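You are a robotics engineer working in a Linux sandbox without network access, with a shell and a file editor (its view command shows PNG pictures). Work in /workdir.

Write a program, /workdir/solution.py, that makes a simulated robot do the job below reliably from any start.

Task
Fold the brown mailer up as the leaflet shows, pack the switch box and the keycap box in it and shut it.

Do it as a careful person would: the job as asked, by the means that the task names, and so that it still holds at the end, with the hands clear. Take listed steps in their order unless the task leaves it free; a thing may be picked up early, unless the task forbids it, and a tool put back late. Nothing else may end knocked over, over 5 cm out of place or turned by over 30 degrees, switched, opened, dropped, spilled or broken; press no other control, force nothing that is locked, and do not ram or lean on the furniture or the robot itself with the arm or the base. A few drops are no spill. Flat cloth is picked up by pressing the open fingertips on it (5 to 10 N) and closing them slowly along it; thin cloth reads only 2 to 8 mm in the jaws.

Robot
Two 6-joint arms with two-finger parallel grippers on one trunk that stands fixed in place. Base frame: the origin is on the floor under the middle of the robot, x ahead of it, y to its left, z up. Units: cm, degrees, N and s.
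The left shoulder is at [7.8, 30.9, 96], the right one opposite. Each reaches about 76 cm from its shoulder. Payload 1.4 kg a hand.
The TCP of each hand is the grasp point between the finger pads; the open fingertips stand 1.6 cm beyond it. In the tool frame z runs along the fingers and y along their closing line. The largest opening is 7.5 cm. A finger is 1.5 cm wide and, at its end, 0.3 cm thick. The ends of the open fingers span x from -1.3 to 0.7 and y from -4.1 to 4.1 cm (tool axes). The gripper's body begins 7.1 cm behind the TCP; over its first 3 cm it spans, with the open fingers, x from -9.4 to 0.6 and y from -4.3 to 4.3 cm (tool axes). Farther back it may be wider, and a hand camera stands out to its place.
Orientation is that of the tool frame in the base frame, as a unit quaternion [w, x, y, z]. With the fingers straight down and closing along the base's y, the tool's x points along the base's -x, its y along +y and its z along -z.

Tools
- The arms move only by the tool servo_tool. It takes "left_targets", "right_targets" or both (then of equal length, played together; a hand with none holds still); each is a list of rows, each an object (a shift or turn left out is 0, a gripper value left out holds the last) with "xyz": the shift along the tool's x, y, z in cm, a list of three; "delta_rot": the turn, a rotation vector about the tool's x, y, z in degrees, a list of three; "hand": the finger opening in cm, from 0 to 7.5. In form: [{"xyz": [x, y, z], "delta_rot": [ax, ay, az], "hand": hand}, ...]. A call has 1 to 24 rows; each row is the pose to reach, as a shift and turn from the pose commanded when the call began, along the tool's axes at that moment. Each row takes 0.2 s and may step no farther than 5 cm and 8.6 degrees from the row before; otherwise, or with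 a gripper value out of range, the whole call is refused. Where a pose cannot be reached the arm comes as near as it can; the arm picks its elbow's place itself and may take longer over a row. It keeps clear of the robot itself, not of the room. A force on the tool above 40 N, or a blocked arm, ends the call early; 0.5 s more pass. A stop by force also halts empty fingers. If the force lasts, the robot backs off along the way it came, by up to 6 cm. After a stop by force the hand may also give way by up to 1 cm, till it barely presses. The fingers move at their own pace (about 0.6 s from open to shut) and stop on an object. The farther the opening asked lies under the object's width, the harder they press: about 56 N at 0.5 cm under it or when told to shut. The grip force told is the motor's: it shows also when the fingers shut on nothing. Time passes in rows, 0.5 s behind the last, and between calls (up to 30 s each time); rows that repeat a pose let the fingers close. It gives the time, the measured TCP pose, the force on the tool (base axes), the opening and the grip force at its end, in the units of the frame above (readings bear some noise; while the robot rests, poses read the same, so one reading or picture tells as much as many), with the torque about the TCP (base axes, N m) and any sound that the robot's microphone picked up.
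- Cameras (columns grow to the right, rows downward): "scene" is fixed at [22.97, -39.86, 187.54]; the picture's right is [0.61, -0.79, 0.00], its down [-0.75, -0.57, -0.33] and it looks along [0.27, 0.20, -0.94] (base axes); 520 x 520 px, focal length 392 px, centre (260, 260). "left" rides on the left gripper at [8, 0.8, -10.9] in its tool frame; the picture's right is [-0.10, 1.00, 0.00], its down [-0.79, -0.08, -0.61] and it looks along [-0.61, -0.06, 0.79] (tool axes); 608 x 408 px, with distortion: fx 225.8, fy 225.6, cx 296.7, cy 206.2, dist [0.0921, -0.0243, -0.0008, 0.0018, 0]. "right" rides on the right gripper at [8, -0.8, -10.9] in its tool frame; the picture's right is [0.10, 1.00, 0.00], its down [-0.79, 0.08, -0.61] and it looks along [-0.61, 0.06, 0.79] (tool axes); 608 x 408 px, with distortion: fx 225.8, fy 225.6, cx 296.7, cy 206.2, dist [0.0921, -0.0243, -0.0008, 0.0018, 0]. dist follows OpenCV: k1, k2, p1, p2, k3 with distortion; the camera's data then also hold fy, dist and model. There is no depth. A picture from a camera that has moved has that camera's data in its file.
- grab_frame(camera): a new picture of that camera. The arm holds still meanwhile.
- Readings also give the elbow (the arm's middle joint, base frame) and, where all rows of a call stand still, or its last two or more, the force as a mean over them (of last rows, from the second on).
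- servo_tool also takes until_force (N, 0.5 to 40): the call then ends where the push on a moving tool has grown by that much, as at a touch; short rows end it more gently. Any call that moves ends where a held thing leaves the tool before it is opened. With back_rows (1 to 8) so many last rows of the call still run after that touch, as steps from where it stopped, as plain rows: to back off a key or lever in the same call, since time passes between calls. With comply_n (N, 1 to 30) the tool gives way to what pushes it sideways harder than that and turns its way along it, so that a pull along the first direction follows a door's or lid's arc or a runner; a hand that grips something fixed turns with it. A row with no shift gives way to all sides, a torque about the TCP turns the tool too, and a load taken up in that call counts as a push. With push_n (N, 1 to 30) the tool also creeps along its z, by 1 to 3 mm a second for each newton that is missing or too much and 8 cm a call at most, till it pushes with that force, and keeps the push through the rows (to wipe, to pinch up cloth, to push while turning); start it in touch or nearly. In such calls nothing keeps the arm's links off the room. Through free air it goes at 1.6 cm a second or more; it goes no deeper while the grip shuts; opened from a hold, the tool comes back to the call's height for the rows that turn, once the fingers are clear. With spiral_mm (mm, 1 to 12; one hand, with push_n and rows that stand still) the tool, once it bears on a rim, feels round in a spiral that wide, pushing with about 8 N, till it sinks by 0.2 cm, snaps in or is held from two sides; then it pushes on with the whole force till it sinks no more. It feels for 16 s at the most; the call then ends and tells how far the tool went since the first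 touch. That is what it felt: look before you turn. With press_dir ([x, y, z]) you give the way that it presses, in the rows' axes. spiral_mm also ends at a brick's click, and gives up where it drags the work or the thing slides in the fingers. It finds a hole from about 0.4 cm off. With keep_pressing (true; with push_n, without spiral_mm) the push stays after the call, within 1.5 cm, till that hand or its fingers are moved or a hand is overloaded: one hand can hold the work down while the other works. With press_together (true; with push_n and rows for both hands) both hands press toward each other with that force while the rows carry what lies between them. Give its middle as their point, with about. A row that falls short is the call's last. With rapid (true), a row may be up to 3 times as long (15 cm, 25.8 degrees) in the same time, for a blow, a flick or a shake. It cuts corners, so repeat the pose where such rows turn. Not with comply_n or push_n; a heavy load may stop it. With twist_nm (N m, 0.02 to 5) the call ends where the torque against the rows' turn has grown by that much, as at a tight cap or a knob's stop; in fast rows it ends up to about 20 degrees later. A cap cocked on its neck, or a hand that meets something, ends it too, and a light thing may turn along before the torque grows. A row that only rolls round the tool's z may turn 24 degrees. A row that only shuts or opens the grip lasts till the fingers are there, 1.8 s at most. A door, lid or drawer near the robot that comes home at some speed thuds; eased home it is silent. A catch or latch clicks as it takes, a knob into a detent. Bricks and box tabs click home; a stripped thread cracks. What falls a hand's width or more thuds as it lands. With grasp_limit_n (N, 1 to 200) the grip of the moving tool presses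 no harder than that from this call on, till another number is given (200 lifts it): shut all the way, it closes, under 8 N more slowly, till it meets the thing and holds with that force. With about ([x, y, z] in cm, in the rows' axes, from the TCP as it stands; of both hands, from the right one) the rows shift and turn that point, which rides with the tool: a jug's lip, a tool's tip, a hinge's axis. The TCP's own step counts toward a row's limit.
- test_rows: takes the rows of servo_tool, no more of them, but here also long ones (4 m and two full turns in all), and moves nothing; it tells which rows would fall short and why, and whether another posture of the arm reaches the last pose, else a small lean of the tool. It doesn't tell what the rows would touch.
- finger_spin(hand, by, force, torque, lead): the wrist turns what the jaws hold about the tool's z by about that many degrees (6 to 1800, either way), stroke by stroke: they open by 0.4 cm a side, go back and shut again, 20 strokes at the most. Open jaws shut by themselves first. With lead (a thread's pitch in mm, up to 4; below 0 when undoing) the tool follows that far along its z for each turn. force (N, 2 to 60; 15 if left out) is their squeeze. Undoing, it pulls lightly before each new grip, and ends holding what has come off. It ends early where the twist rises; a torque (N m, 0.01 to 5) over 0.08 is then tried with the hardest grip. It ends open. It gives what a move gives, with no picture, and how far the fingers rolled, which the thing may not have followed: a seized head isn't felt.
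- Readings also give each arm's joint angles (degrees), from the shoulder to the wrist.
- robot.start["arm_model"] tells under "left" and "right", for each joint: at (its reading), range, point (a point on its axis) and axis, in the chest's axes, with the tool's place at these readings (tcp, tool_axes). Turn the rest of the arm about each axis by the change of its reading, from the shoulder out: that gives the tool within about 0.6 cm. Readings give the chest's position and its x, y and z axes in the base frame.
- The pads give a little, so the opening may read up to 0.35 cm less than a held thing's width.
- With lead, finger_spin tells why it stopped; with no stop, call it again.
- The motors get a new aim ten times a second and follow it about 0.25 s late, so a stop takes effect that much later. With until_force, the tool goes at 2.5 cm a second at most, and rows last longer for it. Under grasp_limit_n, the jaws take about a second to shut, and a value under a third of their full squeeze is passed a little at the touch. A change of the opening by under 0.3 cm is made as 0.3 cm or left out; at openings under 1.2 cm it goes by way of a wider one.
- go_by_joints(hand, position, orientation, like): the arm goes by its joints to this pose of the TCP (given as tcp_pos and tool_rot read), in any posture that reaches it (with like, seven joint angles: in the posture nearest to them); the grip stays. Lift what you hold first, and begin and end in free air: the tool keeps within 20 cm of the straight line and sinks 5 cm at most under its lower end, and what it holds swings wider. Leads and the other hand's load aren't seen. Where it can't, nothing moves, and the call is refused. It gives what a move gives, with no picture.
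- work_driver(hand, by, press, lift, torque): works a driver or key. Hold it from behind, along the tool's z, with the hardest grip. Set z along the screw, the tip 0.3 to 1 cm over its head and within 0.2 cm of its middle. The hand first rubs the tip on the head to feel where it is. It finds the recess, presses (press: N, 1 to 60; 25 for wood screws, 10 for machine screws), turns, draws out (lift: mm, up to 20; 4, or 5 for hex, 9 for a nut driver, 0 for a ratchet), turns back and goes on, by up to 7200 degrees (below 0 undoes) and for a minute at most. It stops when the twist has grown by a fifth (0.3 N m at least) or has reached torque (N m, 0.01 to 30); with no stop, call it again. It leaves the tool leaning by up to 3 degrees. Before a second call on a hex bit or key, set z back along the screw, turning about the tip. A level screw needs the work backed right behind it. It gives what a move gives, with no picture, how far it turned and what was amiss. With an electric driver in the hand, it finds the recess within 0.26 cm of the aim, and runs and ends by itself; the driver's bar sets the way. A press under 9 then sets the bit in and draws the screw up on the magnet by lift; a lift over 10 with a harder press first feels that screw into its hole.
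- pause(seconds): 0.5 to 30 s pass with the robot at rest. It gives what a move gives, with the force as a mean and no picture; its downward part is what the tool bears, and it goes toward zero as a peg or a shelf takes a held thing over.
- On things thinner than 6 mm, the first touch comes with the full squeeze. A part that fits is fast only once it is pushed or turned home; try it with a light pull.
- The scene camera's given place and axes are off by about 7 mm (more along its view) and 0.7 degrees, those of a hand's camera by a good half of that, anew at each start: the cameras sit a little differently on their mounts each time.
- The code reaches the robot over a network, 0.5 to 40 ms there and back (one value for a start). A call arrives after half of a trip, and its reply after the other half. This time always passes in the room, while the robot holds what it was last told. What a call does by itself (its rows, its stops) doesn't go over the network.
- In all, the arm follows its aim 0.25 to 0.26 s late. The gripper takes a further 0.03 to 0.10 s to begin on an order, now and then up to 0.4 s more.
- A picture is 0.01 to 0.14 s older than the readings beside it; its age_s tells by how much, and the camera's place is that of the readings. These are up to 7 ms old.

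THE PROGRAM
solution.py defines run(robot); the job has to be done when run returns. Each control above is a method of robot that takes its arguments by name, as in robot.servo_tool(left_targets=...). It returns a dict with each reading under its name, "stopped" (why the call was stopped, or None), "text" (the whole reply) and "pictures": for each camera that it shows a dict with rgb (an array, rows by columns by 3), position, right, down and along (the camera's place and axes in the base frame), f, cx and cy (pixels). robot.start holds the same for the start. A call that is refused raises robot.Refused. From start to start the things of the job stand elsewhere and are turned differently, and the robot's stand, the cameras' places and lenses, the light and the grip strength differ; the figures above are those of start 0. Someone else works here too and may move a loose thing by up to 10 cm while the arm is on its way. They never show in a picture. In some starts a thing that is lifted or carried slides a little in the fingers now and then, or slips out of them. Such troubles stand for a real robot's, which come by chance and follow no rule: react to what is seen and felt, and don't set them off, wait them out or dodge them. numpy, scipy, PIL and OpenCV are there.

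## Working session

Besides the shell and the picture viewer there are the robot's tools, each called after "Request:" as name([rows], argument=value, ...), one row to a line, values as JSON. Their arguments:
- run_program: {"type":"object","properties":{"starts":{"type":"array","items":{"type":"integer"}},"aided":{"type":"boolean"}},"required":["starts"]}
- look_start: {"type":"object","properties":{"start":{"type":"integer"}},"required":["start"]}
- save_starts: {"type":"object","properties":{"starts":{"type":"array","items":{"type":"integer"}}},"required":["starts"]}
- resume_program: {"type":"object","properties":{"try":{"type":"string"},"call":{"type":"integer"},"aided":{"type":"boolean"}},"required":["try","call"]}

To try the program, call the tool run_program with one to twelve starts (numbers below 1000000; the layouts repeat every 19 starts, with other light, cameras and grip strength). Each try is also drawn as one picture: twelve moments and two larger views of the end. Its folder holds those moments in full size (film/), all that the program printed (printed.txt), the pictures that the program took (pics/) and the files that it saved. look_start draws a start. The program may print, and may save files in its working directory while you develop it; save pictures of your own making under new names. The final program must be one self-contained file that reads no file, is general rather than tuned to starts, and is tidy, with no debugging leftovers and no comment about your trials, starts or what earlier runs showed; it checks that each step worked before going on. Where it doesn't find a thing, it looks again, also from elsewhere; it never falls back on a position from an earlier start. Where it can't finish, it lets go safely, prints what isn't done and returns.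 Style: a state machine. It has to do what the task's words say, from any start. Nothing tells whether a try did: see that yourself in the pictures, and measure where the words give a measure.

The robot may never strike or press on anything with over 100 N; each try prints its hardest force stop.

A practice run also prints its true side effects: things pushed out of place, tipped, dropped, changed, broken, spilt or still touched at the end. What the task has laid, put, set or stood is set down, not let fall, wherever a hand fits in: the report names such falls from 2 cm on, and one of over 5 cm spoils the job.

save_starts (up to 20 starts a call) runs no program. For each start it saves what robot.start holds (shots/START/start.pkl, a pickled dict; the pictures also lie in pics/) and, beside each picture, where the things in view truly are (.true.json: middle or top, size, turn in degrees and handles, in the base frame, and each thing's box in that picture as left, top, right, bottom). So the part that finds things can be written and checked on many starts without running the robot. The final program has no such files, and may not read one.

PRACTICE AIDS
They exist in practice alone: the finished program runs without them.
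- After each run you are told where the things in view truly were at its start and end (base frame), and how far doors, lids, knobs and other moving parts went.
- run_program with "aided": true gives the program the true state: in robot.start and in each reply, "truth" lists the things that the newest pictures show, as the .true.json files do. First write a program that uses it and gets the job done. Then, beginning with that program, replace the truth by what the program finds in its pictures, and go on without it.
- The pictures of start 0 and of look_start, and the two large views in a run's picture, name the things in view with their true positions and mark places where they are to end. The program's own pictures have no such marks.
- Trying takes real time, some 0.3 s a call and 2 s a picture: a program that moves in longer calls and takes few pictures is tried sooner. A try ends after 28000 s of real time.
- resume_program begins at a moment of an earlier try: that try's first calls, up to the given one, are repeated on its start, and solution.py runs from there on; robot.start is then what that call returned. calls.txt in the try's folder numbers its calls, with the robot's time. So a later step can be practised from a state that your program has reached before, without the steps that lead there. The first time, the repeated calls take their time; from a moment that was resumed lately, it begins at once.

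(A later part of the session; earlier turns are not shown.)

View /workdir/runs/134_start203/film.png

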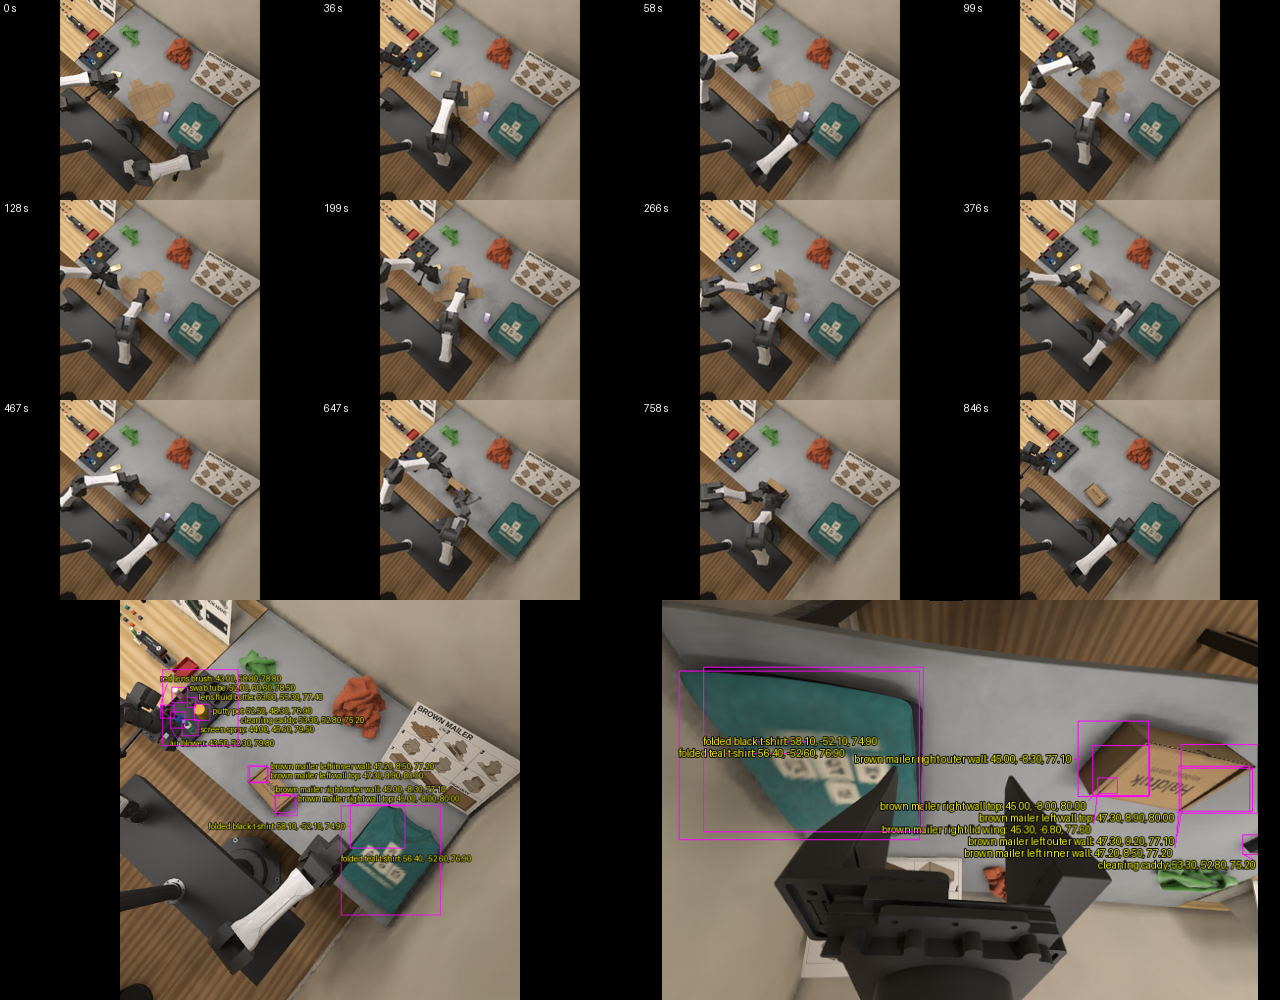

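View /workdir/runs/134_start201/film.png

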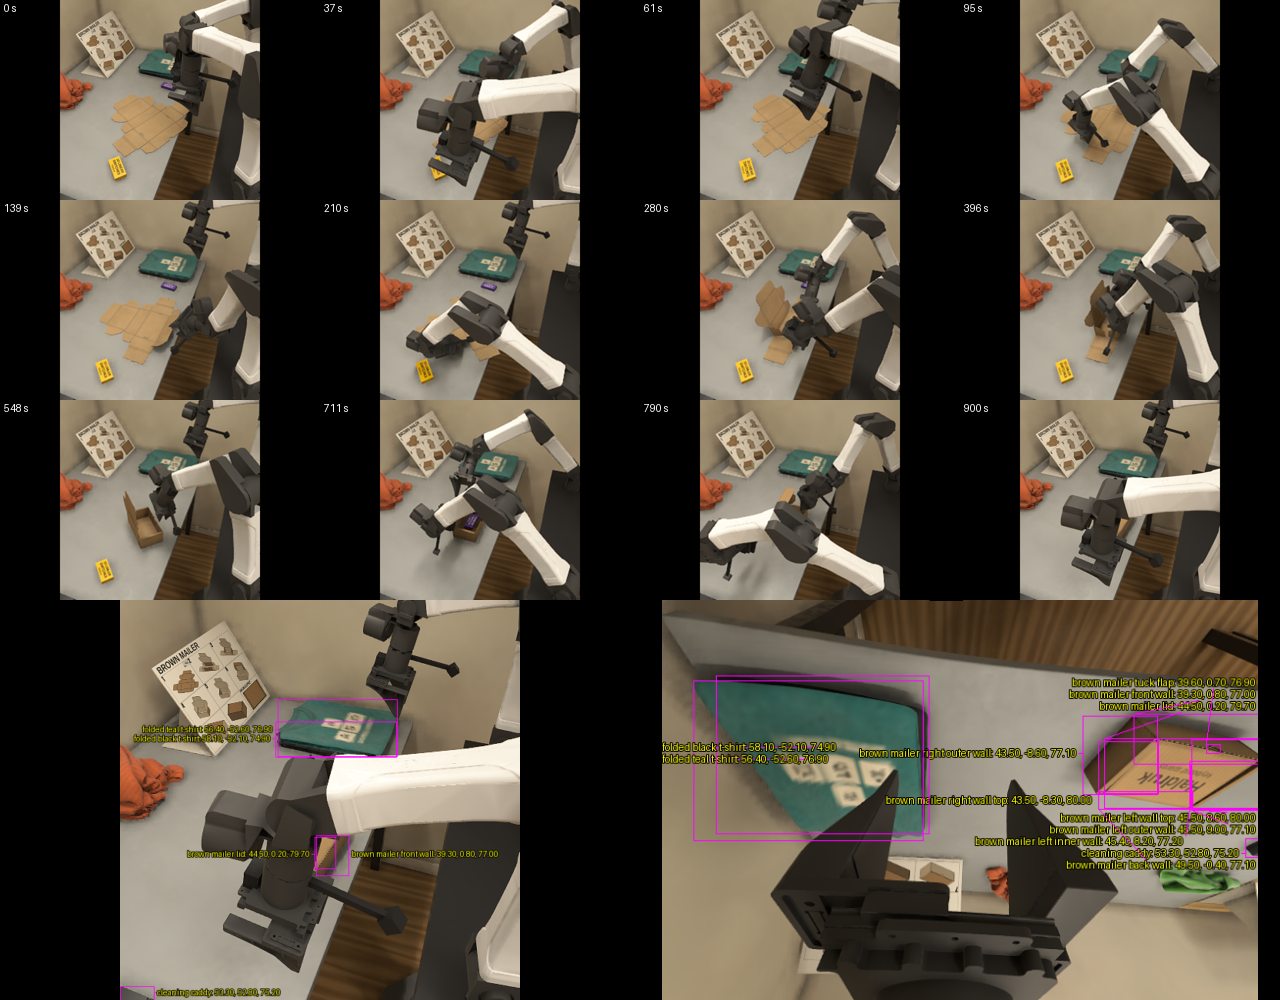

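Request:
run_program(starts=[209,210,211,212,213,214,215,216,217])

```text
start 209: the program ran to its end; ended at 905 s after 548 calls; force stops 0; side effects: none; picture: runs/135_start209/film.png
truly, at the start (base frame, cm): brown mailer middle [44.0, -6.3, 74.1], turned -85.0 degrees; switch box middle [48.4, 21.3, 74.8], turned -147.0 degrees; brown mailer inside top [44.4, -6.3, 74.3], turned -85.0 degrees; keycap box middle [46.2, -34.2, 74.8], turned 161.0 degrees; screen spray middle [39.0, 40.6, 79.5], turned -90.0 degrees; air blower middle [38.5, 47.3, 79.8], turned -90.0 degrees; red lens brush middle [38.0, 53.8, 78.8], turned -90.0 degrees; folded teal t-shirt middle [51.4, -57.6, 76.9], turned -89.0 degrees; putty pot middle [47.5, 43.3, 76.9], turned -90.0 degrees; folded black t-shirt middle [53.1, -57.1, 74.9], turned -91.0 degrees; lens fluid bottle middle [48.0, 50.3, 77.4], turned -90.0 degrees; cleaning caddy middle [48.3, 47.8, 75.2], turned -90.0 degrees; brown mailer right inner wall middle [45.7, -24.4, 74.1], turned to -0.0 degrees (shut 90.0, open 0.0); brown mailer left inner wall middle [42.3, 11.7, 74.1], turned to -0.0 degrees (shut 90.0, open 0.0); brown mailer right wall top middle [45.4, -21.2, 74.1], turned to -0.0 degrees (shut 90.0, open 0.0); brown mailer right front ear middle [37.1, -17.7, 74.1], turned to -0.0 degrees (shut 90.0, open 0.0)
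truly, at the end (base frame, cm): cleaning caddy middle [48.3, 47.8, 75.2], turned -90.0 degrees; brown mailer right wall top middle [43.7, -8.3, 80.0], turned to 86.6 degrees (shut 90.0, open 0.0); brown mailer left wall top middle [46.2, 8.6, 80.0], turned to 86.9 degrees (shut 90.0, open 0.0); brown mailer right outer wall middle [43.6, -8.6, 77.1], turned to 89.5 degrees (shut 90.0, open 0.0); brown mailer right inner wall middle [43.7, -7.9, 77.2], turned to 92.7 degrees (shut 90.0, open 0.0); brown mailer left outer wall middle [46.2, 8.9, 77.1], turned to 89.5 degrees (shut 90.0, open 0.0); folded teal t-shirt middle [51.4, -57.6, 76.9], turned -89.0 degrees; brown mailer right lid wing middle [43.9, -7.1, 77.6], turned to 100.4 degrees (shut 90.0, open 0.0); brown mailer left inner wall middle [46.1, 8.2, 77.2], turned to 92.4 degrees (shut 90.0, open 0.0); brown mailer left lid wing middle [46.1, 7.4, 77.6], turned to 100.7 degrees (shut 90.0, open 0.0); folded black t-shirt middle [53.1, -57.1, 74.9], turned -91.0 degrees; brown mailer front wall middle [39.8, 0.9, 77.0], turned to 89.2 degrees (shut 90.0, open 0.0); brown mailer lid middle [45.0, 0.2, 79.7], turned to 91.4 degrees (shut 90.0, open 0.0); brown mailer back wall middle [50.0, -0.6, 77.1], turned to 91.2 degrees (shut 90.0, open 0.0)
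truly, parts that move: brown mailer right inner wall turns from 90 (shut) to 0 (open) degrees: -0 at the start, -0 to 108.9 on the way, 92.7 at the end; brown mailer left inner wall turns from 90 (shut) to 0 (open) degrees: -0 at the start, -0 to 107.6 on the way, 92.4 at the end; brown mailer right wall top turns from 90 (shut) to 0 (open) degrees: -0 at the start, -0 to 92 on the way, 86.6 at the end; brown mailer right front ear turns from 90 (shut) to 0 (open) degrees: -0 at the start, -13.9 to 160.3 on the way, 89.4 at the end; brown mailer front wall turns from 90 (shut) to 0 (open) degrees: 0 at the start, 0 to 143.1 on the way, 89.2 at the end; brown mailer right outer wall turns from 90 (shut) to 0 (open) degrees: -0 at the start, -0 to 90.4 on the way, 89.5 at the end; brown mailer left wall top turns from 90 (shut) to 0 (open) degrees: -0 at the start, -0 to 95.1 on the way, 86.9 at the end; brown mailer left front ear turns from 90 (shut) to 0 (open) degrees: -0 at the start, -16.3 to 168.9 on the way, 89.4 at the end
Done: the mailer is folded, packed and shut.

start 210: the program ran to its end; ended at 854 s after 515 calls; force stops 0; side effects: none; picture: runs/135_start210/film.png
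truly, at the start (base frame, cm): brown mailer middle [41.5, 15.3, 74.1], turned -64.0 degrees; switch box middle [41.6, 42.0, 74.8], turned -6.0 degrees; brown mailer inside top [41.9, 15.5, 74.3], turned -64.0 degrees; keycap box middle [43.0, -14.0, 74.8], turned 79.0 degrees; brown mailer left inner wall middle [33.7, 31.7, 74.1], turned to -0.0 degrees (shut 90.0, open 0.0); brown mailer left wall top middle [35.0, 28.8, 74.1], turned to -0.0 degrees (shut 90.0, open 0.0); brown mailer left outer wall middle [36.4, 25.9, 74.1], turned to -0.0 degrees (shut 90.0, open 0.0); brown mailer left front ear middle [29.7, 21.6, 74.1], turned to -0.0 degrees (shut 90.0, open 0.0); brown mailer left back ear middle [44.0, 28.4, 74.1], turned to 0.0 degrees (shut 90.0, open 0.0); brown mailer right front ear middle [39.0, 2.2, 74.1], turned to -0.0 degrees (shut 90.0, open 0.0); brown mailer front wall middle [34.3, 11.8, 74.1], turned to 0.0 degrees (shut 90.0, open 0.0); brown mailer left lid wing middle [51.7, 31.0, 74.1], turned to 0.0 degrees (shut 90.0, open 0.0); brown mailer back wall middle [48.8, 18.8, 74.1], turned to -0.0 degrees (shut 90.0, open 0.0); brown mailer right outer wall middle [46.6, 4.7, 74.1], turned to -0.0 degrees (shut 90.0, open 0.0); brown mailer right wall top middle [48.0, 1.8, 74.1], turned to -0.0 degrees (shut 90.0, open 0.0); brown mailer right inner wall middle [49.3, -1.1, 74.1], turned to -0.0 degrees (shut 90.0, open 0.0)
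truly, at the end (base frame, cm): folded teal t-shirt middle [51.4, -37.6, 76.9], turned -89.0 degrees; folded black t-shirt middle [53.1, -37.1, 74.9], turned -91.0 degrees; brown mailer left wall top middle [46.0, 13.5, 80.0], turned to 87.5 degrees (shut 90.0, open 0.0); screen spray middle [39.0, 60.6, 79.5], turned -90.0 degrees; brown mailer left outer wall middle [46.1, 13.8, 77.1], turned to 89.5 degrees (shut 90.0, open 0.0); brown mailer left inner wall middle [45.9, 13.1, 77.2], turned to 91.8 degrees (shut 90.0, open 0.0); brown mailer left lid wing middle [45.9, 12.3, 77.6], turned to 100.5 degrees (shut 90.0, open 0.0); brown mailer front wall middle [39.2, 6.2, 77.0], turned to 89.2 degrees (shut 90.0, open 0.0); brown mailer tuck flap middle [39.5, 6.2, 76.9], turned to 88.1 degrees (shut 90.0, open 0.0); brown mailer lid middle [44.3, 5.2, 79.7], turned to 91.4 degrees (shut 90.0, open 0.0); brown mailer right wall top middle [42.6, -3.2, 80.0], turned to 85.9 degrees (shut 90.0, open 0.0); putty pot middle [47.5, 63.3, 76.9], turned -90.0 degrees; brown mailer right outer wall middle [42.5, -3.5, 77.1], turned to 89.5 degrees (shut 90.0, open 0.0); brown mailer right inner wall middle [42.6, -2.8, 77.2], turned to 93.4 degrees (shut 90.0, open 0.0); brown mailer back wall middle [49.3, 4.1, 77.1], turned to 91.2 degrees (shut 90.0, open 0.0); cleaning caddy middle [48.3, 67.8, 75.2], turned -90.0 degrees
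truly, parts that move: brown mailer left inner wall turns from 90 (shut) to 0 (open) degrees: -0 at the start, -0 to 108.2 on the way, 91.8 at the end; brown mailer left wall top turns from 90 (shut) to 0 (open) degrees: -0 at the start, -0 to 92.9 on the way, 87.5 at the end; brown mailer left outer wall turns from 90 (shut) to 0 (open) degrees: -0 at the start, -0 to 89.8 on the way, 89.5 at the end; brown mailer left front ear turns from 90 (shut) to 0 (open) degrees: -0 at the start, -16.4 to 169.5 on the way, 89.4 at the end; brown mailer left back ear turns from 90 (shut) to 0 (open) degrees: 0 at the start, -23 to 152.9 on the way, 89.5 at the end; brown mailer right front ear turns from 90 (shut) to 0 (open) degrees: -0 at the start, -13.9 to 168.4 on the way, 89.5 at the end; brown mailer front wall turns from 90 (shut) to 0 (open) degrees: 0 at the start, 0 to 143.1 on the way, 89.2 at the end; brown mailer left lid wing turns from 90 (shut) to 0 (open) degrees: 0 at the start, -43.2 to 172 on the way, 100.5 at the end
Done: the mailer is folded, packed and shut.

start 211: the program ran to its end; ended at 880 s after 538 calls; force stops 0; side effects: none; picture: runs/135_start211/film.png
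truly, at the start (base frame, cm): brown mailer middle [48.2, 6.2, 74.1], turned -62.0 degrees; switch box middle [37.6, 38.4, 74.8], turned -55.0 degrees; brown mailer inside top [48.5, 6.4, 74.3], turned -62.0 degrees; keycap box middle [44.9, -15.7, 74.8], turned 8.0 degrees; brown mailer left inner wall middle [39.8, 22.3, 74.1], turned to -0.0 degrees (shut 90.0, open 0.0); brown mailer left wall top middle [41.2, 19.5, 74.1], turned to -0.0 degrees (shut 90.0, open 0.0); brown mailer left front ear middle [36.2, 12.1, 74.1], turned to -0.0 degrees (shut 90.0, open 0.0); brown mailer left outer wall middle [42.7, 16.6, 74.1], turned to -0.0 degrees (shut 90.0, open 0.0); folded teal t-shirt middle [51.4, -37.6, 76.9], turned -89.0 degrees; brown mailer left back ear middle [50.2, 19.4, 74.1], turned to 0.0 degrees (shut 90.0, open 0.0); folded black t-shirt middle [53.1, -37.1, 74.9], turned -91.0 degrees; brown mailer front wall middle [41.1, 2.5, 74.1], turned to 0.0 degrees (shut 90.0, open 0.0); brown mailer back wall middle [55.3, 10.0, 74.1], turned to -0.0 degrees (shut 90.0, open 0.0); brown mailer left lid wing middle [57.8, 22.3, 74.1], turned to 0.0 degrees (shut 90.0, open 0.0); brown mailer lid middle [62.3, 13.7, 74.1], turned to -0.0 degrees (shut 90.0, open 0.0); brown mailer right front ear middle [46.2, -7.0, 74.1], turned to -0.0 degrees (shut 90.0, open 0.0)
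truly, at the end (base frame, cm): folded teal t-shirt middle [51.4, -37.6, 76.9], turned -89.0 degrees; folded black t-shirt middle [53.1, -37.1, 74.9], turned -91.0 degrees; brown mailer left wall top middle [44.3, 13.1, 80.0], turned to 86.6 degrees (shut 90.0, open 0.0); screen spray middle [39.0, 60.6, 79.5], turned -90.0 degrees; brown mailer left outer wall middle [44.4, 13.4, 77.1], turned to 89.5 degrees (shut 90.0, open 0.0); brown mailer left inner wall middle [44.3, 12.7, 77.2], turned to 92.7 degrees (shut 90.0, open 0.0); brown mailer right wall top middle [42.2, -3.8, 80.0], turned to 84.8 degrees (shut 90.0, open 0.0); brown mailer right outer wall middle [42.2, -4.1, 77.1], turned to 89.5 degrees (shut 90.0, open 0.0); brown mailer front wall middle [38.1, 5.3, 77.0], turned to 89.2 degrees (shut 90.0, open 0.0); brown mailer right inner wall middle [42.3, -3.4, 77.2], turned to 94.4 degrees (shut 90.0, open 0.0); brown mailer lid middle [43.3, 4.6, 79.7], turned to 91.4 degrees (shut 90.0, open 0.0); air blower middle [38.5, 67.3, 79.8], turned -90.0 degrees; brown mailer right lid wing middle [42.5, -2.6, 77.6], turned to 100.8 degrees (shut 90.0, open 0.0); putty pot middle [47.5, 63.3, 76.9], turned -90.0 degrees; brown mailer back wall middle [48.3, 4.0, 77.1], turned to 91.2 degrees (shut 90.0, open 0.0)
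truly, parts that move: brown mailer left inner wall turns from 90 (shut) to 0 (open) degrees: -0 at the start, -0 to 109.1 on the way, 92.7 at the end; brown mailer left wall top turns from 90 (shut) to 0 (open) degrees: -0 at the start, -0 to 87.4 on the way, 86.6 at the end; brown mailer left front ear turns from 90 (shut) to 0 (open) degrees: -0 at the start, -14.1 to 169.3 on the way, 89.4 at the end; brown mailer left outer wall turns from 90 (shut) to 0 (open) degrees: -0 at the start, -0 to 90.1 on the way, 89.5 at the end; brown mailer left back ear turns from 90 (shut) to 0 (open) degrees: 0 at the start, -23.9 to 147.9 on the way, 89.5 at the end; brown mailer front wall turns from 90 (shut) to 0 (open) degrees: 0 at the start, 0 to 142.2 on the way, 89.2 at the end; brown mailer back wall turns from 90 (shut) to 0 (open) degrees: -0 at the start, -0.1 to 145.3 on the way, 91.2 at the end; brown mailer left lid wing turns from 90 (shut) to 0 (open) degrees: 0 at the start, -4.1 to 172 on the way, 100.7 at the end
Done: the mailer is folded, packed and shut.

start 212: the program ran to its end; ended at 840 s after 512 calls; force stops 0; side effects: none; picture: runs/135_start212/film.png
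truly, at the start (base frame, cm): brown mailer middle [41.4, -9.5, 74.1], turned -67.0 degrees; switch box middle [32.0, 27.0, 74.8], turned 64.0 degrees; brown mailer inside top [41.8, -9.3, 74.3], turned -67.0 degrees; keycap box middle [36.8, -28.8, 74.8], turned 11.0 degrees; brown mailer front wall middle [34.0, -12.6, 74.1], turned to 0.0 degrees (shut 90.0, open 0.0); brown mailer right front ear middle [38.3, -22.4, 74.1], turned to -0.0 degrees (shut 90.0, open 0.0); brown mailer right outer wall middle [46.0, -20.3, 74.1], turned to -0.0 degrees (shut 90.0, open 0.0); brown mailer right wall top middle [47.2, -23.3, 74.1], turned to -0.0 degrees (shut 90.0, open 0.0); brown mailer left inner wall middle [34.4, 7.3, 74.1], turned to -0.0 degrees (shut 90.0, open 0.0); brown mailer right inner wall middle [48.4, -26.2, 74.1], turned to -0.0 degrees (shut 90.0, open 0.0); brown mailer left front ear middle [29.9, -2.6, 74.1], turned to -0.0 degrees (shut 90.0, open 0.0); brown mailer left wall top middle [35.6, 4.4, 74.1], turned to -0.0 degrees (shut 90.0, open 0.0); brown mailer back wall middle [48.8, -6.3, 74.1], turned to -0.0 degrees (shut 90.0, open 0.0); brown mailer right back ear middle [52.9, -16.3, 74.1], turned to 0.0 degrees (shut 90.0, open 0.0); brown mailer left outer wall middle [36.8, 1.4, 74.1], turned to -0.0 degrees (shut 90.0, open 0.0); brown mailer left back ear middle [44.5, 3.5, 74.1], turned to 0.0 degrees (shut 90.0, open 0.0)
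truly, at the end (base frame, cm): brown mailer middle [44.4, -0.5, 74.1], turned -99.0 degrees; screen spray middle [34.0, 45.6, 79.5], turned -90.0 degrees; putty pot middle [42.5, 48.3, 76.9], turned -90.0 degrees; folded teal t-shirt middle [46.4, -52.6, 76.9], turned -89.0 degrees; folded black t-shirt middle [48.1, -52.1, 74.9], turned -91.0 degrees; cleaning caddy middle [43.3, 52.8, 75.2], turned -90.0 degrees; brown mailer right wall top middle [43.1, -8.9, 80.0], turned to 86.4 degrees (shut 90.0, open 0.0); brown mailer left wall top middle [45.7, 8.0, 80.0], turned to 88.4 degrees (shut 90.0, open 0.0); brown mailer right outer wall middle [43.0, -9.2, 77.1], turned to 89.5 degrees (shut 90.0, open 0.0); brown mailer left outer wall middle [45.7, 8.3, 77.1], turned to 89.5 degrees (shut 90.0, open 0.0); brown mailer right inner wall middle [43.1, -8.5, 77.2], turned to 92.9 degrees (shut 90.0, open 0.0); brown mailer left inner wall middle [45.6, 7.6, 77.2], turned to 90.9 degrees (shut 90.0, open 0.0); brown mailer right lid wing middle [43.4, -7.7, 77.6], turned to 100.6 degrees (shut 90.0, open 0.0); brown mailer left lid wing middle [45.6, 6.7, 77.6], turned to 100.5 degrees (shut 90.0, open 0.0); brown mailer front wall middle [39.2, 0.3, 77.0], turned to 89.2 degrees (shut 90.0, open 0.0); brown mailer lid middle [44.4, -0.5, 79.7], turned to 91.4 degrees (shut 90.0, open 0.0)
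truly, parts that move: brown mailer front wall turns from 90 (shut) to 0 (open) degrees: 0 at the start, 0 to 141.9 on the way, 89.2 at the end; brown mailer right front ear turns from 90 (shut) to 0 (open) degrees: -0 at the start, -11.2 to 126 on the way, 89.4 at the end; brown mailer right outer wall turns from 90 (shut) to 0 (open) degrees: -0 at the start, -0 to 90.4 on the way, 89.5 at the end; brown mailer right wall top turns from 90 (shut) to 0 (open) degrees: -0 at the start, -0 to 94.5 on the way, 86.4 at the end; brown mailer left inner wall turns from 90 (shut) to 0 (open) degrees: -0 at the start, -0 to 110.6 on the way, 90.9 at the end; brown mailer right inner wall turns from 90 (shut) to 0 (open) degrees: -0 at the start, -0 to 107.1 on the way, 92.9 at the end; brown mailer left front ear turns from 90 (shut) to 0 (open) degrees: -0 at the start, -13.4 to 168.5 on the way, 89.4 at the end; brown mailer left wall top turns from 90 (shut) to 0 (open) degrees: -0 at the start, -0.1 to 89.7 on the way, 88.4 at the end
Done: the mailer is folded, packed and shut.

start 213: the program ran to its end; ended at 859 s after 536 calls; force stops 0; side effects: none; picture: runs/135_start213/film.png
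truly, at the start (base frame, cm): brown mailer middle [43.6, -2.8, 74.1], turned -94.0 degrees; switch box middle [50.5, 25.8, 74.8], turned -172.0 degrees; brown mailer inside top [44.0, -2.8, 74.3], turned -94.0 degrees; keycap box middle [44.3, -28.6, 74.8], turned 38.0 degrees; brown mailer right front ear middle [35.0, -12.9, 74.1], turned to -0.0 degrees (shut 90.0, open 0.0); brown mailer right inner wall middle [42.3, -20.9, 74.1], turned to -0.0 degrees (shut 90.0, open 0.0); brown mailer right wall top middle [42.5, -17.7, 74.1], turned to -0.0 degrees (shut 90.0, open 0.0); brown mailer right outer wall middle [42.8, -14.5, 74.1], turned to -0.0 degrees (shut 90.0, open 0.0); screen spray middle [44.0, 45.6, 79.5], turned -90.0 degrees; air blower middle [43.5, 52.3, 79.8], turned -90.0 degrees; brown mailer right back ear middle [50.7, -14.1, 74.1], turned to 0.0 degrees (shut 90.0, open 0.0); brown mailer front wall middle [35.6, -2.2, 74.1], turned to 0.0 degrees (shut 90.0, open 0.0); red lens brush middle [43.0, 58.8, 78.8], turned -90.0 degrees; brown mailer back wall middle [51.6, -3.4, 74.1], turned to -0.0 degrees (shut 90.0, open 0.0); brown mailer right lid wing middle [58.8, -13.7, 74.1], turned to 0.0 degrees (shut 90.0, open 0.0); putty pot middle [52.5, 48.3, 76.9], turned -90.0 degrees
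truly, at the end (base frame, cm): screen spray middle [44.0, 45.6, 79.5], turned -90.0 degrees; putty pot middle [52.5, 48.3, 76.9], turned -90.0 degrees; brown mailer right wall top middle [43.4, -7.0, 80.0], turned to 85.8 degrees (shut 90.0, open 0.0); brown mailer right outer wall middle [43.3, -7.3, 77.1], turned to 89.5 degrees (shut 90.0, open 0.0); brown mailer left wall top middle [45.1, 9.9, 80.0], turned to 86.4 degrees (shut 90.0, open 0.0); brown mailer right inner wall middle [43.4, -6.6, 77.2], turned to 93.5 degrees (shut 90.0, open 0.0); brown mailer right lid wing middle [43.6, -5.8, 77.6], turned to 100.6 degrees (shut 90.0, open 0.0); folded teal t-shirt middle [56.4, -52.6, 76.9], turned -89.0 degrees; lens fluid bottle middle [53.0, 55.3, 77.4], turned -90.0 degrees; brown mailer left outer wall middle [45.2, 10.3, 77.1], turned to 89.5 degrees (shut 90.0, open 0.0); brown mailer left inner wall middle [45.1, 9.6, 77.2], turned to 92.9 degrees (shut 90.0, open 0.0); folded black t-shirt middle [58.1, -52.1, 74.9], turned -91.0 degrees; swab tube middle [52.0, 60.6, 78.5], turned -90.0 degrees; cleaning caddy middle [53.3, 52.8, 75.2], turned -90.0 degrees; brown mailer lid middle [44.3, 1.5, 79.7], turned to 91.4 degrees (shut 90.0, open 0.0); brown mailer front wall middle [39.1, 2.0, 77.0], turned to 89.2 degrees (shut 90.0, open 0.0)
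truly, parts that move: brown mailer right front ear turns from 90 (shut) to 0 (open) degrees: -0 at the start, -13.9 to 167.6 on the way, 89.4 at the end; brown mailer right inner wall turns from 90 (shut) to 0 (open) degrees: -0 at the start, -0 to 108.6 on the way, 93.5 at the end; brown mailer right wall top turns from 90 (shut) to 0 (open) degrees: -0 at the start, -0 to 89.7 on the way, 85.8 at the end; brown mailer right outer wall turns from 90 (shut) to 0 (open) degrees: -0 at the start, -0 to 90.4 on the way, 89.5 at the end; brown mailer right back ear turns from 90 (shut) to 0 (open) degrees: 0 at the start, -23.8 to 150.8 on the way, 89.4 at the end; brown mailer front wall turns from 90 (shut) to 0 (open) degrees: 0 at the start, 0 to 143.1 on the way, 89.2 at the end; brown mailer back wall turns from 90 (shut) to 0 (open) degrees: -0 at the start, -0 to 145.1 on the way, 91.2 at the end; brown mailer right lid wing turns from 90 (shut) to 0 (open) degrees: 0 at the start, 0 to 172 on the way, 100.6 at the end
Done: the mailer is folded, packed and shut.

start 214: the program ran to its end; ended at 898 s after 541 calls; force stops 0; side effects: none; picture: runs/135_start214/film.png
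truly, at the start (base frame, cm): brown mailer middle [49.3, -16.3, 74.1], turned -76.0 degrees; switch box middle [39.6, 17.6, 74.8], turned -26.0 degrees; brown mailer inside top [49.7, -16.2, 74.3], turned -76.0 degrees; keycap box middle [37.9, -34.7, 74.8], turned -22.0 degrees; brown mailer right front ear middle [44.3, -28.7, 74.1], turned to -0.0 degrees (shut 90.0, open 0.0); brown mailer front wall middle [41.5, -18.3, 74.1], turned to 0.0 degrees (shut 90.0, open 0.0); brown mailer left front ear middle [39.0, -7.9, 74.1], turned to -0.0 degrees (shut 90.0, open 0.0); brown mailer left inner wall middle [44.8, 1.3, 74.1], turned to -0.0 degrees (shut 90.0, open 0.0); brown mailer left wall top middle [45.6, -1.8, 74.1], turned to -0.0 degrees (shut 90.0, open 0.0); brown mailer left outer wall middle [46.4, -4.9, 74.1], turned to -0.0 degrees (shut 90.0, open 0.0); brown mailer right outer wall middle [52.2, -27.7, 74.1], turned to -0.0 degrees (shut 90.0, open 0.0); brown mailer right wall top middle [53.0, -30.8, 74.1], turned to -0.0 degrees (shut 90.0, open 0.0); brown mailer right inner wall middle [53.8, -33.9, 74.1], turned to -0.0 degrees (shut 90.0, open 0.0); brown mailer left back ear middle [54.3, -3.9, 74.1], turned to 0.0 degrees (shut 90.0, open 0.0); brown mailer right back ear middle [59.6, -24.7, 74.1], turned to 0.0 degrees (shut 90.0, open 0.0); brown mailer back wall middle [57.1, -14.3, 74.1], turned to -0.0 degrees (shut 90.0, open 0.0)
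truly, at the end (base frame, cm): cleaning caddy middle [48.3, 47.8, 75.2], turned -90.0 degrees; brown mailer right wall top middle [43.5, -8.6, 80.0], turned to 84.5 degrees (shut 90.0, open 0.0); brown mailer left wall top middle [46.2, 8.2, 80.0], turned to 87.2 degrees (shut 90.0, open 0.0); brown mailer right outer wall middle [43.5, -8.9, 77.1], turned to 89.5 degrees (shut 90.0, open 0.0); brown mailer right inner wall middle [43.6, -8.2, 77.2], turned to 94.8 degrees (shut 90.0, open 0.0); brown mailer left outer wall middle [46.3, 8.6, 77.1], turned to 89.5 degrees (shut 90.0, open 0.0); folded teal t-shirt middle [51.4, -57.6, 76.9], turned -89.0 degrees; brown mailer left inner wall middle [46.2, 7.9, 77.2], turned to 92.0 degrees (shut 90.0, open 0.0); brown mailer left lid wing middle [46.2, 7.0, 77.6], turned to 100.5 degrees (shut 90.0, open 0.0); folded black t-shirt middle [53.1, -57.1, 74.9], turned -91.0 degrees; brown mailer front wall middle [39.8, 0.6, 77.0], turned to 89.3 degrees (shut 90.0, open 0.0); brown mailer lid middle [44.9, -0.2, 79.7], turned to 91.5 degrees (shut 90.0, open 0.0); brown mailer back wall middle [49.9, -1.0, 77.1], turned to 91.2 degrees (shut 90.0, open 0.0)
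truly, parts that move: brown mailer right front ear turns from 90 (shut) to 0 (open) degrees: -0 at the start, -13 to 139.8 on the way, 89.4 at the end; brown mailer front wall turns from 90 (shut) to 0 (open) degrees: 0 at the start, 0 to 142.7 on the way, 89.3 at the end; brown mailer left front ear turns from 90 (shut) to 0 (open) degrees: -0 at the start, -15.1 to 168 on the way, 89.4 at the end; brown mailer left inner wall turns from 90 (shut) to 0 (open) degrees: -0 at the start, -0 to 108.4 on the way, 92 at the end; brown mailer left wall top turns from 90 (shut) to 0 (open) degrees: -0 at the start, -0 to 87.8 on the way, 87.2 at the end; brown mailer left outer wall turns from 90 (shut) to 0 (open) degrees: -0 at the start, -0 to 89.8 on the way, 89.5 at the end; brown mailer right outer wall turns from 90 (shut) to 0 (open) degrees: -0 at the start, -0 to 90.4 on the way, 89.5 at the end; brown mailer right wall top turns from 90 (shut) to 0 (open) degrees: -0 at the start, -0 to 89.4 on the way, 84.5 at the end
Done: the mailer is folded, packed and shut.

start 215: the program ran to its end; ended at 873 s after 538 calls; force stops 0; side effects: none; picture: runs/135_start215/film.png
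truly, at the start (base frame, cm): brown mailer middle [44.2, 7.6, 74.1], turned -142.0 degrees; switch box middle [38.7, 27.8, 74.8], turned 11.0 degrees; brown mailer inside top [44.5, 7.3, 74.3], turned -142.0 degrees; keycap box middle [39.7, -25.6, 74.8], turned -6.0 degrees; brown mailer right inner wall middle [29.8, -3.5, 74.1], turned to -0.0 degrees (shut 90.0, open 0.0); brown mailer right wall top middle [32.3, -1.6, 74.1], turned to -0.0 degrees (shut 90.0, open 0.0); brown mailer right outer wall middle [34.9, 0.4, 74.1], turned to -0.0 degrees (shut 90.0, open 0.0); brown mailer right back ear middle [40.5, -5.2, 74.1], turned to 0.0 degrees (shut 90.0, open 0.0); brown mailer right front ear middle [30.9, 7.3, 74.1], turned to -0.0 degrees (shut 90.0, open 0.0); brown mailer front wall middle [39.3, 13.9, 74.1], turned to 0.0 degrees (shut 90.0, open 0.0); brown mailer left front ear middle [47.9, 20.4, 74.1], turned to -0.0 degrees (shut 90.0, open 0.0); brown mailer right lid wing middle [46.2, -11.1, 74.1], turned to 0.0 degrees (shut 90.0, open 0.0); brown mailer back wall middle [49.1, 1.2, 74.1], turned to -0.0 degrees (shut 90.0, open 0.0); brown mailer left outer wall middle [53.5, 14.7, 74.1], turned to -0.0 degrees (shut 90.0, open 0.0); screen spray middle [39.0, 50.6, 79.5], turned -90.0 degrees; brown mailer left wall top middle [56.1, 16.7, 74.1], turned to -0.0 degrees (shut 90.0, open 0.0)
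truly, at the end (base frame, cm): folded teal t-shirt middle [51.4, -47.6, 76.9], turned -89.0 degrees; putty pot middle [47.5, 53.3, 76.9], turned -90.0 degrees; folded black t-shirt middle [53.1, -47.1, 74.9], turned -91.0 degrees; brown mailer right wall top middle [43.2, -8.0, 80.0], turned to 85.5 degrees (shut 90.0, open 0.0); brown mailer left wall top middle [45.5, 8.9, 80.0], turned to 89.0 degrees (shut 90.0, open 0.0); brown mailer right outer wall middle [43.1, -8.4, 77.1], turned to 89.5 degrees (shut 90.0, open 0.0); brown mailer right inner wall middle [43.2, -7.6, 77.2], turned to 93.7 degrees (shut 90.0, open 0.0); brown mailer right lid wing middle [43.4, -6.9, 77.6], turned to 100.3 degrees (shut 90.0, open 0.0); brown mailer left outer wall middle [45.6, 9.2, 77.1], turned to 89.5 degrees (shut 90.0, open 0.0); lens fluid bottle middle [48.0, 60.3, 77.4], turned -90.0 degrees; brown mailer left inner wall middle [45.5, 8.5, 77.1], turned to 90.3 degrees (shut 90.0, open 0.0); brown mailer left lid wing middle [45.4, 7.6, 77.6], turned to 100.7 degrees (shut 90.0, open 0.0); cleaning caddy middle [48.3, 57.8, 75.2], turned -90.0 degrees; brown mailer front wall middle [39.2, 1.1, 77.0], turned to 89.3 degrees (shut 90.0, open 0.0); brown mailer tuck flap middle [39.5, 1.1, 76.9], turned to 88.1 degrees (shut 90.0, open 0.0); brown mailer lid middle [44.4, 0.4, 79.7], turned to 91.5 degrees (shut 90.0, open 0.0)
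truly, parts that move: brown mailer right inner wall turns from 90 (shut) to 0 (open) degrees: -0 at the start, -0 to 106.5 on the way, 93.7 at the end; brown mailer right wall top turns from 90 (shut) to 0 (open) degrees: -0 at the start, -0 to 91.3 on the way, 85.5 at the end; brown mailer right outer wall turns from 90 (shut) to 0 (open) degrees: -0 at the start, -0.1 to 90.4 on the way, 89.5 at the end; brown mailer right back ear turns from 90 (shut) to 0 (open) degrees: 0 at the start, -24 to 149 on the way, 89.5 at the end; brown mailer right front ear turns from 90 (shut) to 0 (open) degrees: -0 at the start, -13.8 to 143.6 on the way, 89.4 at the end; brown mailer front wall turns from 90 (shut) to 0 (open) degrees: 0 at the start, 0 to 143 on the way, 89.3 at the end; brown mailer left front ear turns from 90 (shut) to 0 (open) degrees: -0 at the start, -15.9 to 167.5 on the way, 89.4 at the end; brown mailer right lid wing turns from 90 (shut) to 0 (open) degrees: 0 at the start, -0.3 to 172 on the way, 100.3 at the end
Done: the mailer is folded, packed and shut.

start 216: the program ran to its end; ended at 859 s after 522 calls; force stops 1, the hardest at 40 N; side effects: none; picture: runs/135_start216/film.png
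truly, at the start (base frame, cm): brown mailer middle [44.6, 8.9, 74.1], turned -105.0 degrees; switch box middle [38.7, 35.5, 74.8], turned 1.0 degrees; brown mailer inside top [45.0, 8.8, 74.3], turned -105.0 degrees; keycap box middle [37.2, -21.1, 74.8], turned 3.0 degrees; brown mailer right front ear middle [34.1, 0.7, 74.1], turned to -0.0 degrees (shut 90.0, open 0.0); brown mailer left front ear middle [39.8, 21.4, 74.1], turned to -0.0 degrees (shut 90.0, open 0.0); brown mailer right inner wall middle [39.7, -8.5, 74.1], turned to -0.0 degrees (shut 90.0, open 0.0); brown mailer right wall top middle [40.6, -5.5, 74.1], turned to -0.0 degrees (shut 90.0, open 0.0); brown mailer right outer wall middle [41.4, -2.4, 74.1], turned to -0.0 degrees (shut 90.0, open 0.0); brown mailer front wall middle [36.9, 11.1, 74.1], turned to 0.0 degrees (shut 90.0, open 0.0); brown mailer left outer wall middle [47.7, 20.3, 74.1], turned to -0.0 degrees (shut 90.0, open 0.0); brown mailer left wall top middle [48.6, 23.4, 74.1], turned to -0.0 degrees (shut 90.0, open 0.0); brown mailer left inner wall middle [49.4, 26.4, 74.1], turned to -0.0 degrees (shut 90.0, open 0.0); brown mailer right back ear middle [49.3, -3.5, 74.1], turned to 0.0 degrees (shut 90.0, open 0.0); brown mailer left back ear middle [55.1, 17.2, 74.1], turned to 0.0 degrees (shut 90.0, open 0.0); brown mailer back wall middle [52.4, 6.8, 74.1], turned to -0.0 degrees (shut 90.0, open 0.0)
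truly, at the end (base frame, cm): folded teal t-shirt middle [51.4, -42.6, 76.9], turned -89.0 degrees; folded black t-shirt middle [53.1, -42.1, 74.9], turned -91.0 degrees; brown mailer left wall top middle [46.6, 8.8, 79.9], turned to 92.7 degrees (shut 90.0, open 0.0); brown mailer right wall top middle [44.0, -8.1, 80.0], turned to 84.4 degrees (shut 90.0, open 0.0); brown mailer left outer wall middle [46.6, 9.1, 77.1], turned to 89.5 degrees (shut 90.0, open 0.0); brown mailer left inner wall middle [46.5, 8.4, 77.1], turned to 86.6 degrees (shut 90.0, open 0.0); brown mailer left lid wing middle [46.5, 7.5, 77.6], turned to 100.5 degrees (shut 90.0, open 0.0); brown mailer right outer wall middle [43.9, -8.4, 77.1], turned to 89.5 degrees (shut 90.0, open 0.0); brown mailer right inner wall middle [44.0, -7.7, 77.2], turned to 94.9 degrees (shut 90.0, open 0.0); brown mailer right lid wing middle [44.3, -6.9, 77.6], turned to 100.5 degrees (shut 90.0, open 0.0); brown mailer front wall middle [40.1, 1.1, 77.0], turned to 89.2 degrees (shut 90.0, open 0.0); brown mailer lid middle [45.3, 0.3, 79.7], turned to 91.4 degrees (shut 90.0, open 0.0); cleaning caddy middle [48.3, 62.8, 75.2], turned -90.0 degrees; brown mailer back wall middle [50.3, -0.4, 77.1], turned to 91.2 degrees (shut 90.0, open 0.0)
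truly, parts that move: brown mailer right front ear turns from 90 (shut) to 0 (open) degrees: -0 at the start, -11.5 to 136 on the way, 89.4 at the end; brown mailer left front ear turns from 90 (shut) to 0 (open) degrees: -0 at the start, -13.3 to 168.9 on the way, 89.4 at the end; brown mailer right inner wall turns from 90 (shut) to 0 (open) degrees: -0 at the start, -0 to 108.3 on the way, 94.9 at the end; brown mailer right wall top turns from 90 (shut) to 0 (open) degrees: -0 at the start, -0 to 92.9 on the way, 84.4 at the end; brown mailer right outer wall turns from 90 (shut) to 0 (open) degrees: -0 at the start, -0 to 90.4 on the way, 89.5 at the end; brown mailer front wall turns from 90 (shut) to 0 (open) degrees: 0 at the start, 0 to 142 on the way, 89.2 at the end; brown mailer left outer wall turns from 90 (shut) to 0 (open) degrees: -0 at the start, -0 to 89.8 on the way, 89.5 at the end; brown mailer left wall top turns from 90 (shut) to 0 (open) degrees: -0 at the start, -0 to 94 on the way, 92.7 at the end
Done: the mailer is folded, packed and shut.

start 217: the program ran to its end; ended at 849 s after 511 calls; force stops 0; side effects: none; picture: runs/135_start217/film.png
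truly, at the start (base frame, cm): brown mailer middle [48.2, -2.8, 74.1], turned -76.0 degrees; switch box middle [53.2, 27.3, 74.8], turned 153.0 degrees; brown mailer inside top [48.6, -2.7, 74.3], turned -76.0 degrees; keycap box middle [52.0, -28.7, 74.8], turned -35.0 degrees; screen spray middle [44.0, 45.6, 79.5], turned -90.0 degrees; air blower middle [43.5, 52.3, 79.8], turned -90.0 degrees; red lens brush middle [43.0, 58.8, 78.8], turned -90.0 degrees; putty pot middle [52.5, 48.3, 76.9], turned -90.0 degrees; lens fluid bottle middle [53.0, 55.3, 77.4], turned -90.0 degrees; swab tube middle [52.0, 60.6, 78.5], turned -90.0 degrees; folded teal t-shirt middle [56.4, -52.6, 76.9], turned -89.0 degrees; folded black t-shirt middle [58.1, -52.1, 74.9], turned -91.0 degrees; cleaning caddy middle [53.3, 52.8, 75.2], turned -90.0 degrees; brown mailer left inner wall middle [44.0, 14.8, 74.1], turned to -0.0 degrees (shut 90.0, open 0.0); brown mailer right front ear middle [43.1, -15.1, 74.1], turned to -0.0 degrees (shut 90.0, open 0.0); brown mailer right inner wall middle [52.5, -20.4, 74.1], turned to -0.0 degrees (shut 90.0, open 0.0)
truly, at the end (base frame, cm): putty pot middle [52.5, 48.3, 76.9], turned -90.0 degrees; brown mailer right wall top middle [43.4, -8.5, 80.0], turned to 85.1 degrees (shut 90.0, open 0.0); brown mailer left wall top middle [45.7, 8.4, 80.0], turned to 87.0 degrees (shut 90.0, open 0.0); brown mailer right outer wall middle [43.3, -8.8, 77.1], turned to 89.5 degrees (shut 90.0, open 0.0); brown mailer right inner wall middle [43.4, -8.1, 77.2], turned to 94.2 degrees (shut 90.0, open 0.0); folded teal t-shirt middle [56.4, -52.6, 76.9], turned -89.0 degrees; brown mailer left outer wall middle [45.8, 8.7, 77.1], turned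 to 89.5 degrees (shut 90.0, open 0.0); brown mailer left inner wall middle [45.7, 8.0, 77.2], turned to 92.3 degrees (shut 90.0, open 0.0); brown mailer left lid wing middle [45.7, 7.2, 77.6], turned to 100.5 degrees (shut 90.0, open 0.0); folded black t-shirt middle [58.1, -52.1, 74.9], turned -91.0 degrees; cleaning caddy middle [53.3, 52.8, 75.2], turned -90.0 degrees; brown mailer front wall middle [39.4, 0.7, 77.0], turned to 89.3 degrees (shut 90.0, open 0.0); brown mailer lid middle [44.6, -0.1, 79.7], turned to 91.5 degrees (shut 90.0, open 0.0); brown mailer back wall middle [49.6, -0.7, 77.1], turned to 91.2 degrees (shut 90.0, open 0.0)
truly, parts that move: brown mailer left inner wall turns from 90 (shut) to 0 (open) degrees: -0 at the start, -0 to 104.3 on the way, 92.3 at the end; brown mailer right front ear turns from 90 (shut) to 0 (open) degrees: -0 at the start, -12.8 to 168.1 on the way, 89.4 at the end; brown mailer right inner wall turns from 90 (shut) to 0 (open) degrees: -0 at the start, -0 to 108.6 on the way, 94.2 at the end; brown mailer left front ear turns from 90 (shut) to 0 (open) degrees: -0 at the start, -14.8 to 168.5 on the way, 89.5 at the end; brown mailer left wall top turns from 90 (shut) to 0 (open) degrees: -0 at the start, -0 to 92.4 on the way, 87 at the end; brown mailer front wall turns from 90 (shut) to 0 (open) degrees: 0 at the start, 0 to 142.6 on the way, 89.3 at the end; brown mailer left outer wall turns from 90 (shut) to 0 (open) degrees: -0 at the start, -0 to 89.7 on the way, 89.5 at the end; brown mailer right outer wall turns from 90 (shut) to 0 (open) degrees: -0 at the start, -0 to 90.3 on the way, 89.5 at the end
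Done: the mailer is folded, packed and shut.
```

```bash
cd /workdir && for d in runs/134_start* runs/135_start*; do echo "== $d: $(cat $d/printed.txt | tr '\n' '|')"; done; echo; grep -n -i -E "force|stop" runs/135_start216/calls.txt | grep -v until_force | head; echo; head -5 runs/135_start216/calls.txt | cut -c1-250; ls runs/135_start216/pics | wc -l; ls runs/135_start216/pics | tail -40
```

```text
== runs/134_start199: clear_table: the keycap box isn't in the jaws|Done: the mailer is folded, packed and shut.|
== runs/134_start200: Done: the mailer is folded, packed and shut.|
== runs/134_start201: clear_table: stopped in row 4 (left hand): the held thing left the tool; the commanded pose is now the measured one|Done: the mailer is folded, packed and shut.|
== runs/134_start202: Done: the mailer is folded, packed and shut.|
== runs/134_start203: Done: the mailer is folded, packed and shut.|
== runs/134_start204: fold_back: the back ear stays flat|Done: the mailer is folded, packed and shut.|
== runs/134_start205: Done: the mailer is folded, packed and shut.|
== runs/134_start206: Done: the mailer is folded, packed and shut.|
== runs/134_start207: Done: the mailer is folded, packed and shut.|
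== runs/134_start208: clear_table: the switch box isn't in the jaws|Done: the mailer is folded, packed and shut.|
== runs/135_start209: Done: the mailer is folded, packed and shut.|
== runs/135_start210: Done: the mailer is folded, packed and shut.|
== runs/135_start211: Done: the mailer is folded, packed and shut.|
== runs/135_start212: Done: the mailer is folded, packed and shut.|
== runs/135_start213: Done: the mailer is folded, packed and shut.|
== runs/135_start214: Done: the mailer is folded, packed and shut.|
== runs/135_start215: Done: the mailer is folded, packed and shut.|
== runs/135_start216: Done: the mailer is folded, packed and shut.|
== runs/135_start217: Done: the mailer is folded, packed and shut.|


1 1.6 s servo_tool
2 1.6 s grab_frame
3 1.7 s grab_frame
4 4.5 s servo_tool
5 6.2 s servo_tool
154
379_right.json
379_right.png
385_right.json
385_right.png
391_right.json
391_right.png
401_right.json
401_right.png
406_right.json
406_right.png
417_left.json
417_left.png
427_right.json
427_right.png
436_right.json
436_right.png
449_right.json
449_right.png
452_right.json
452_right.png
462_right.json
462_right.png
480_right.json
480_right.png
485_right.json
485_right.png
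491_left.json
491_left.png
504_left.json
504_left.png
523_left.json
523_left.png
529_right.json
529_right.png
537_left.json
537_left.png
568_left.json
568_left.png
569_right.json
569_right.png
```

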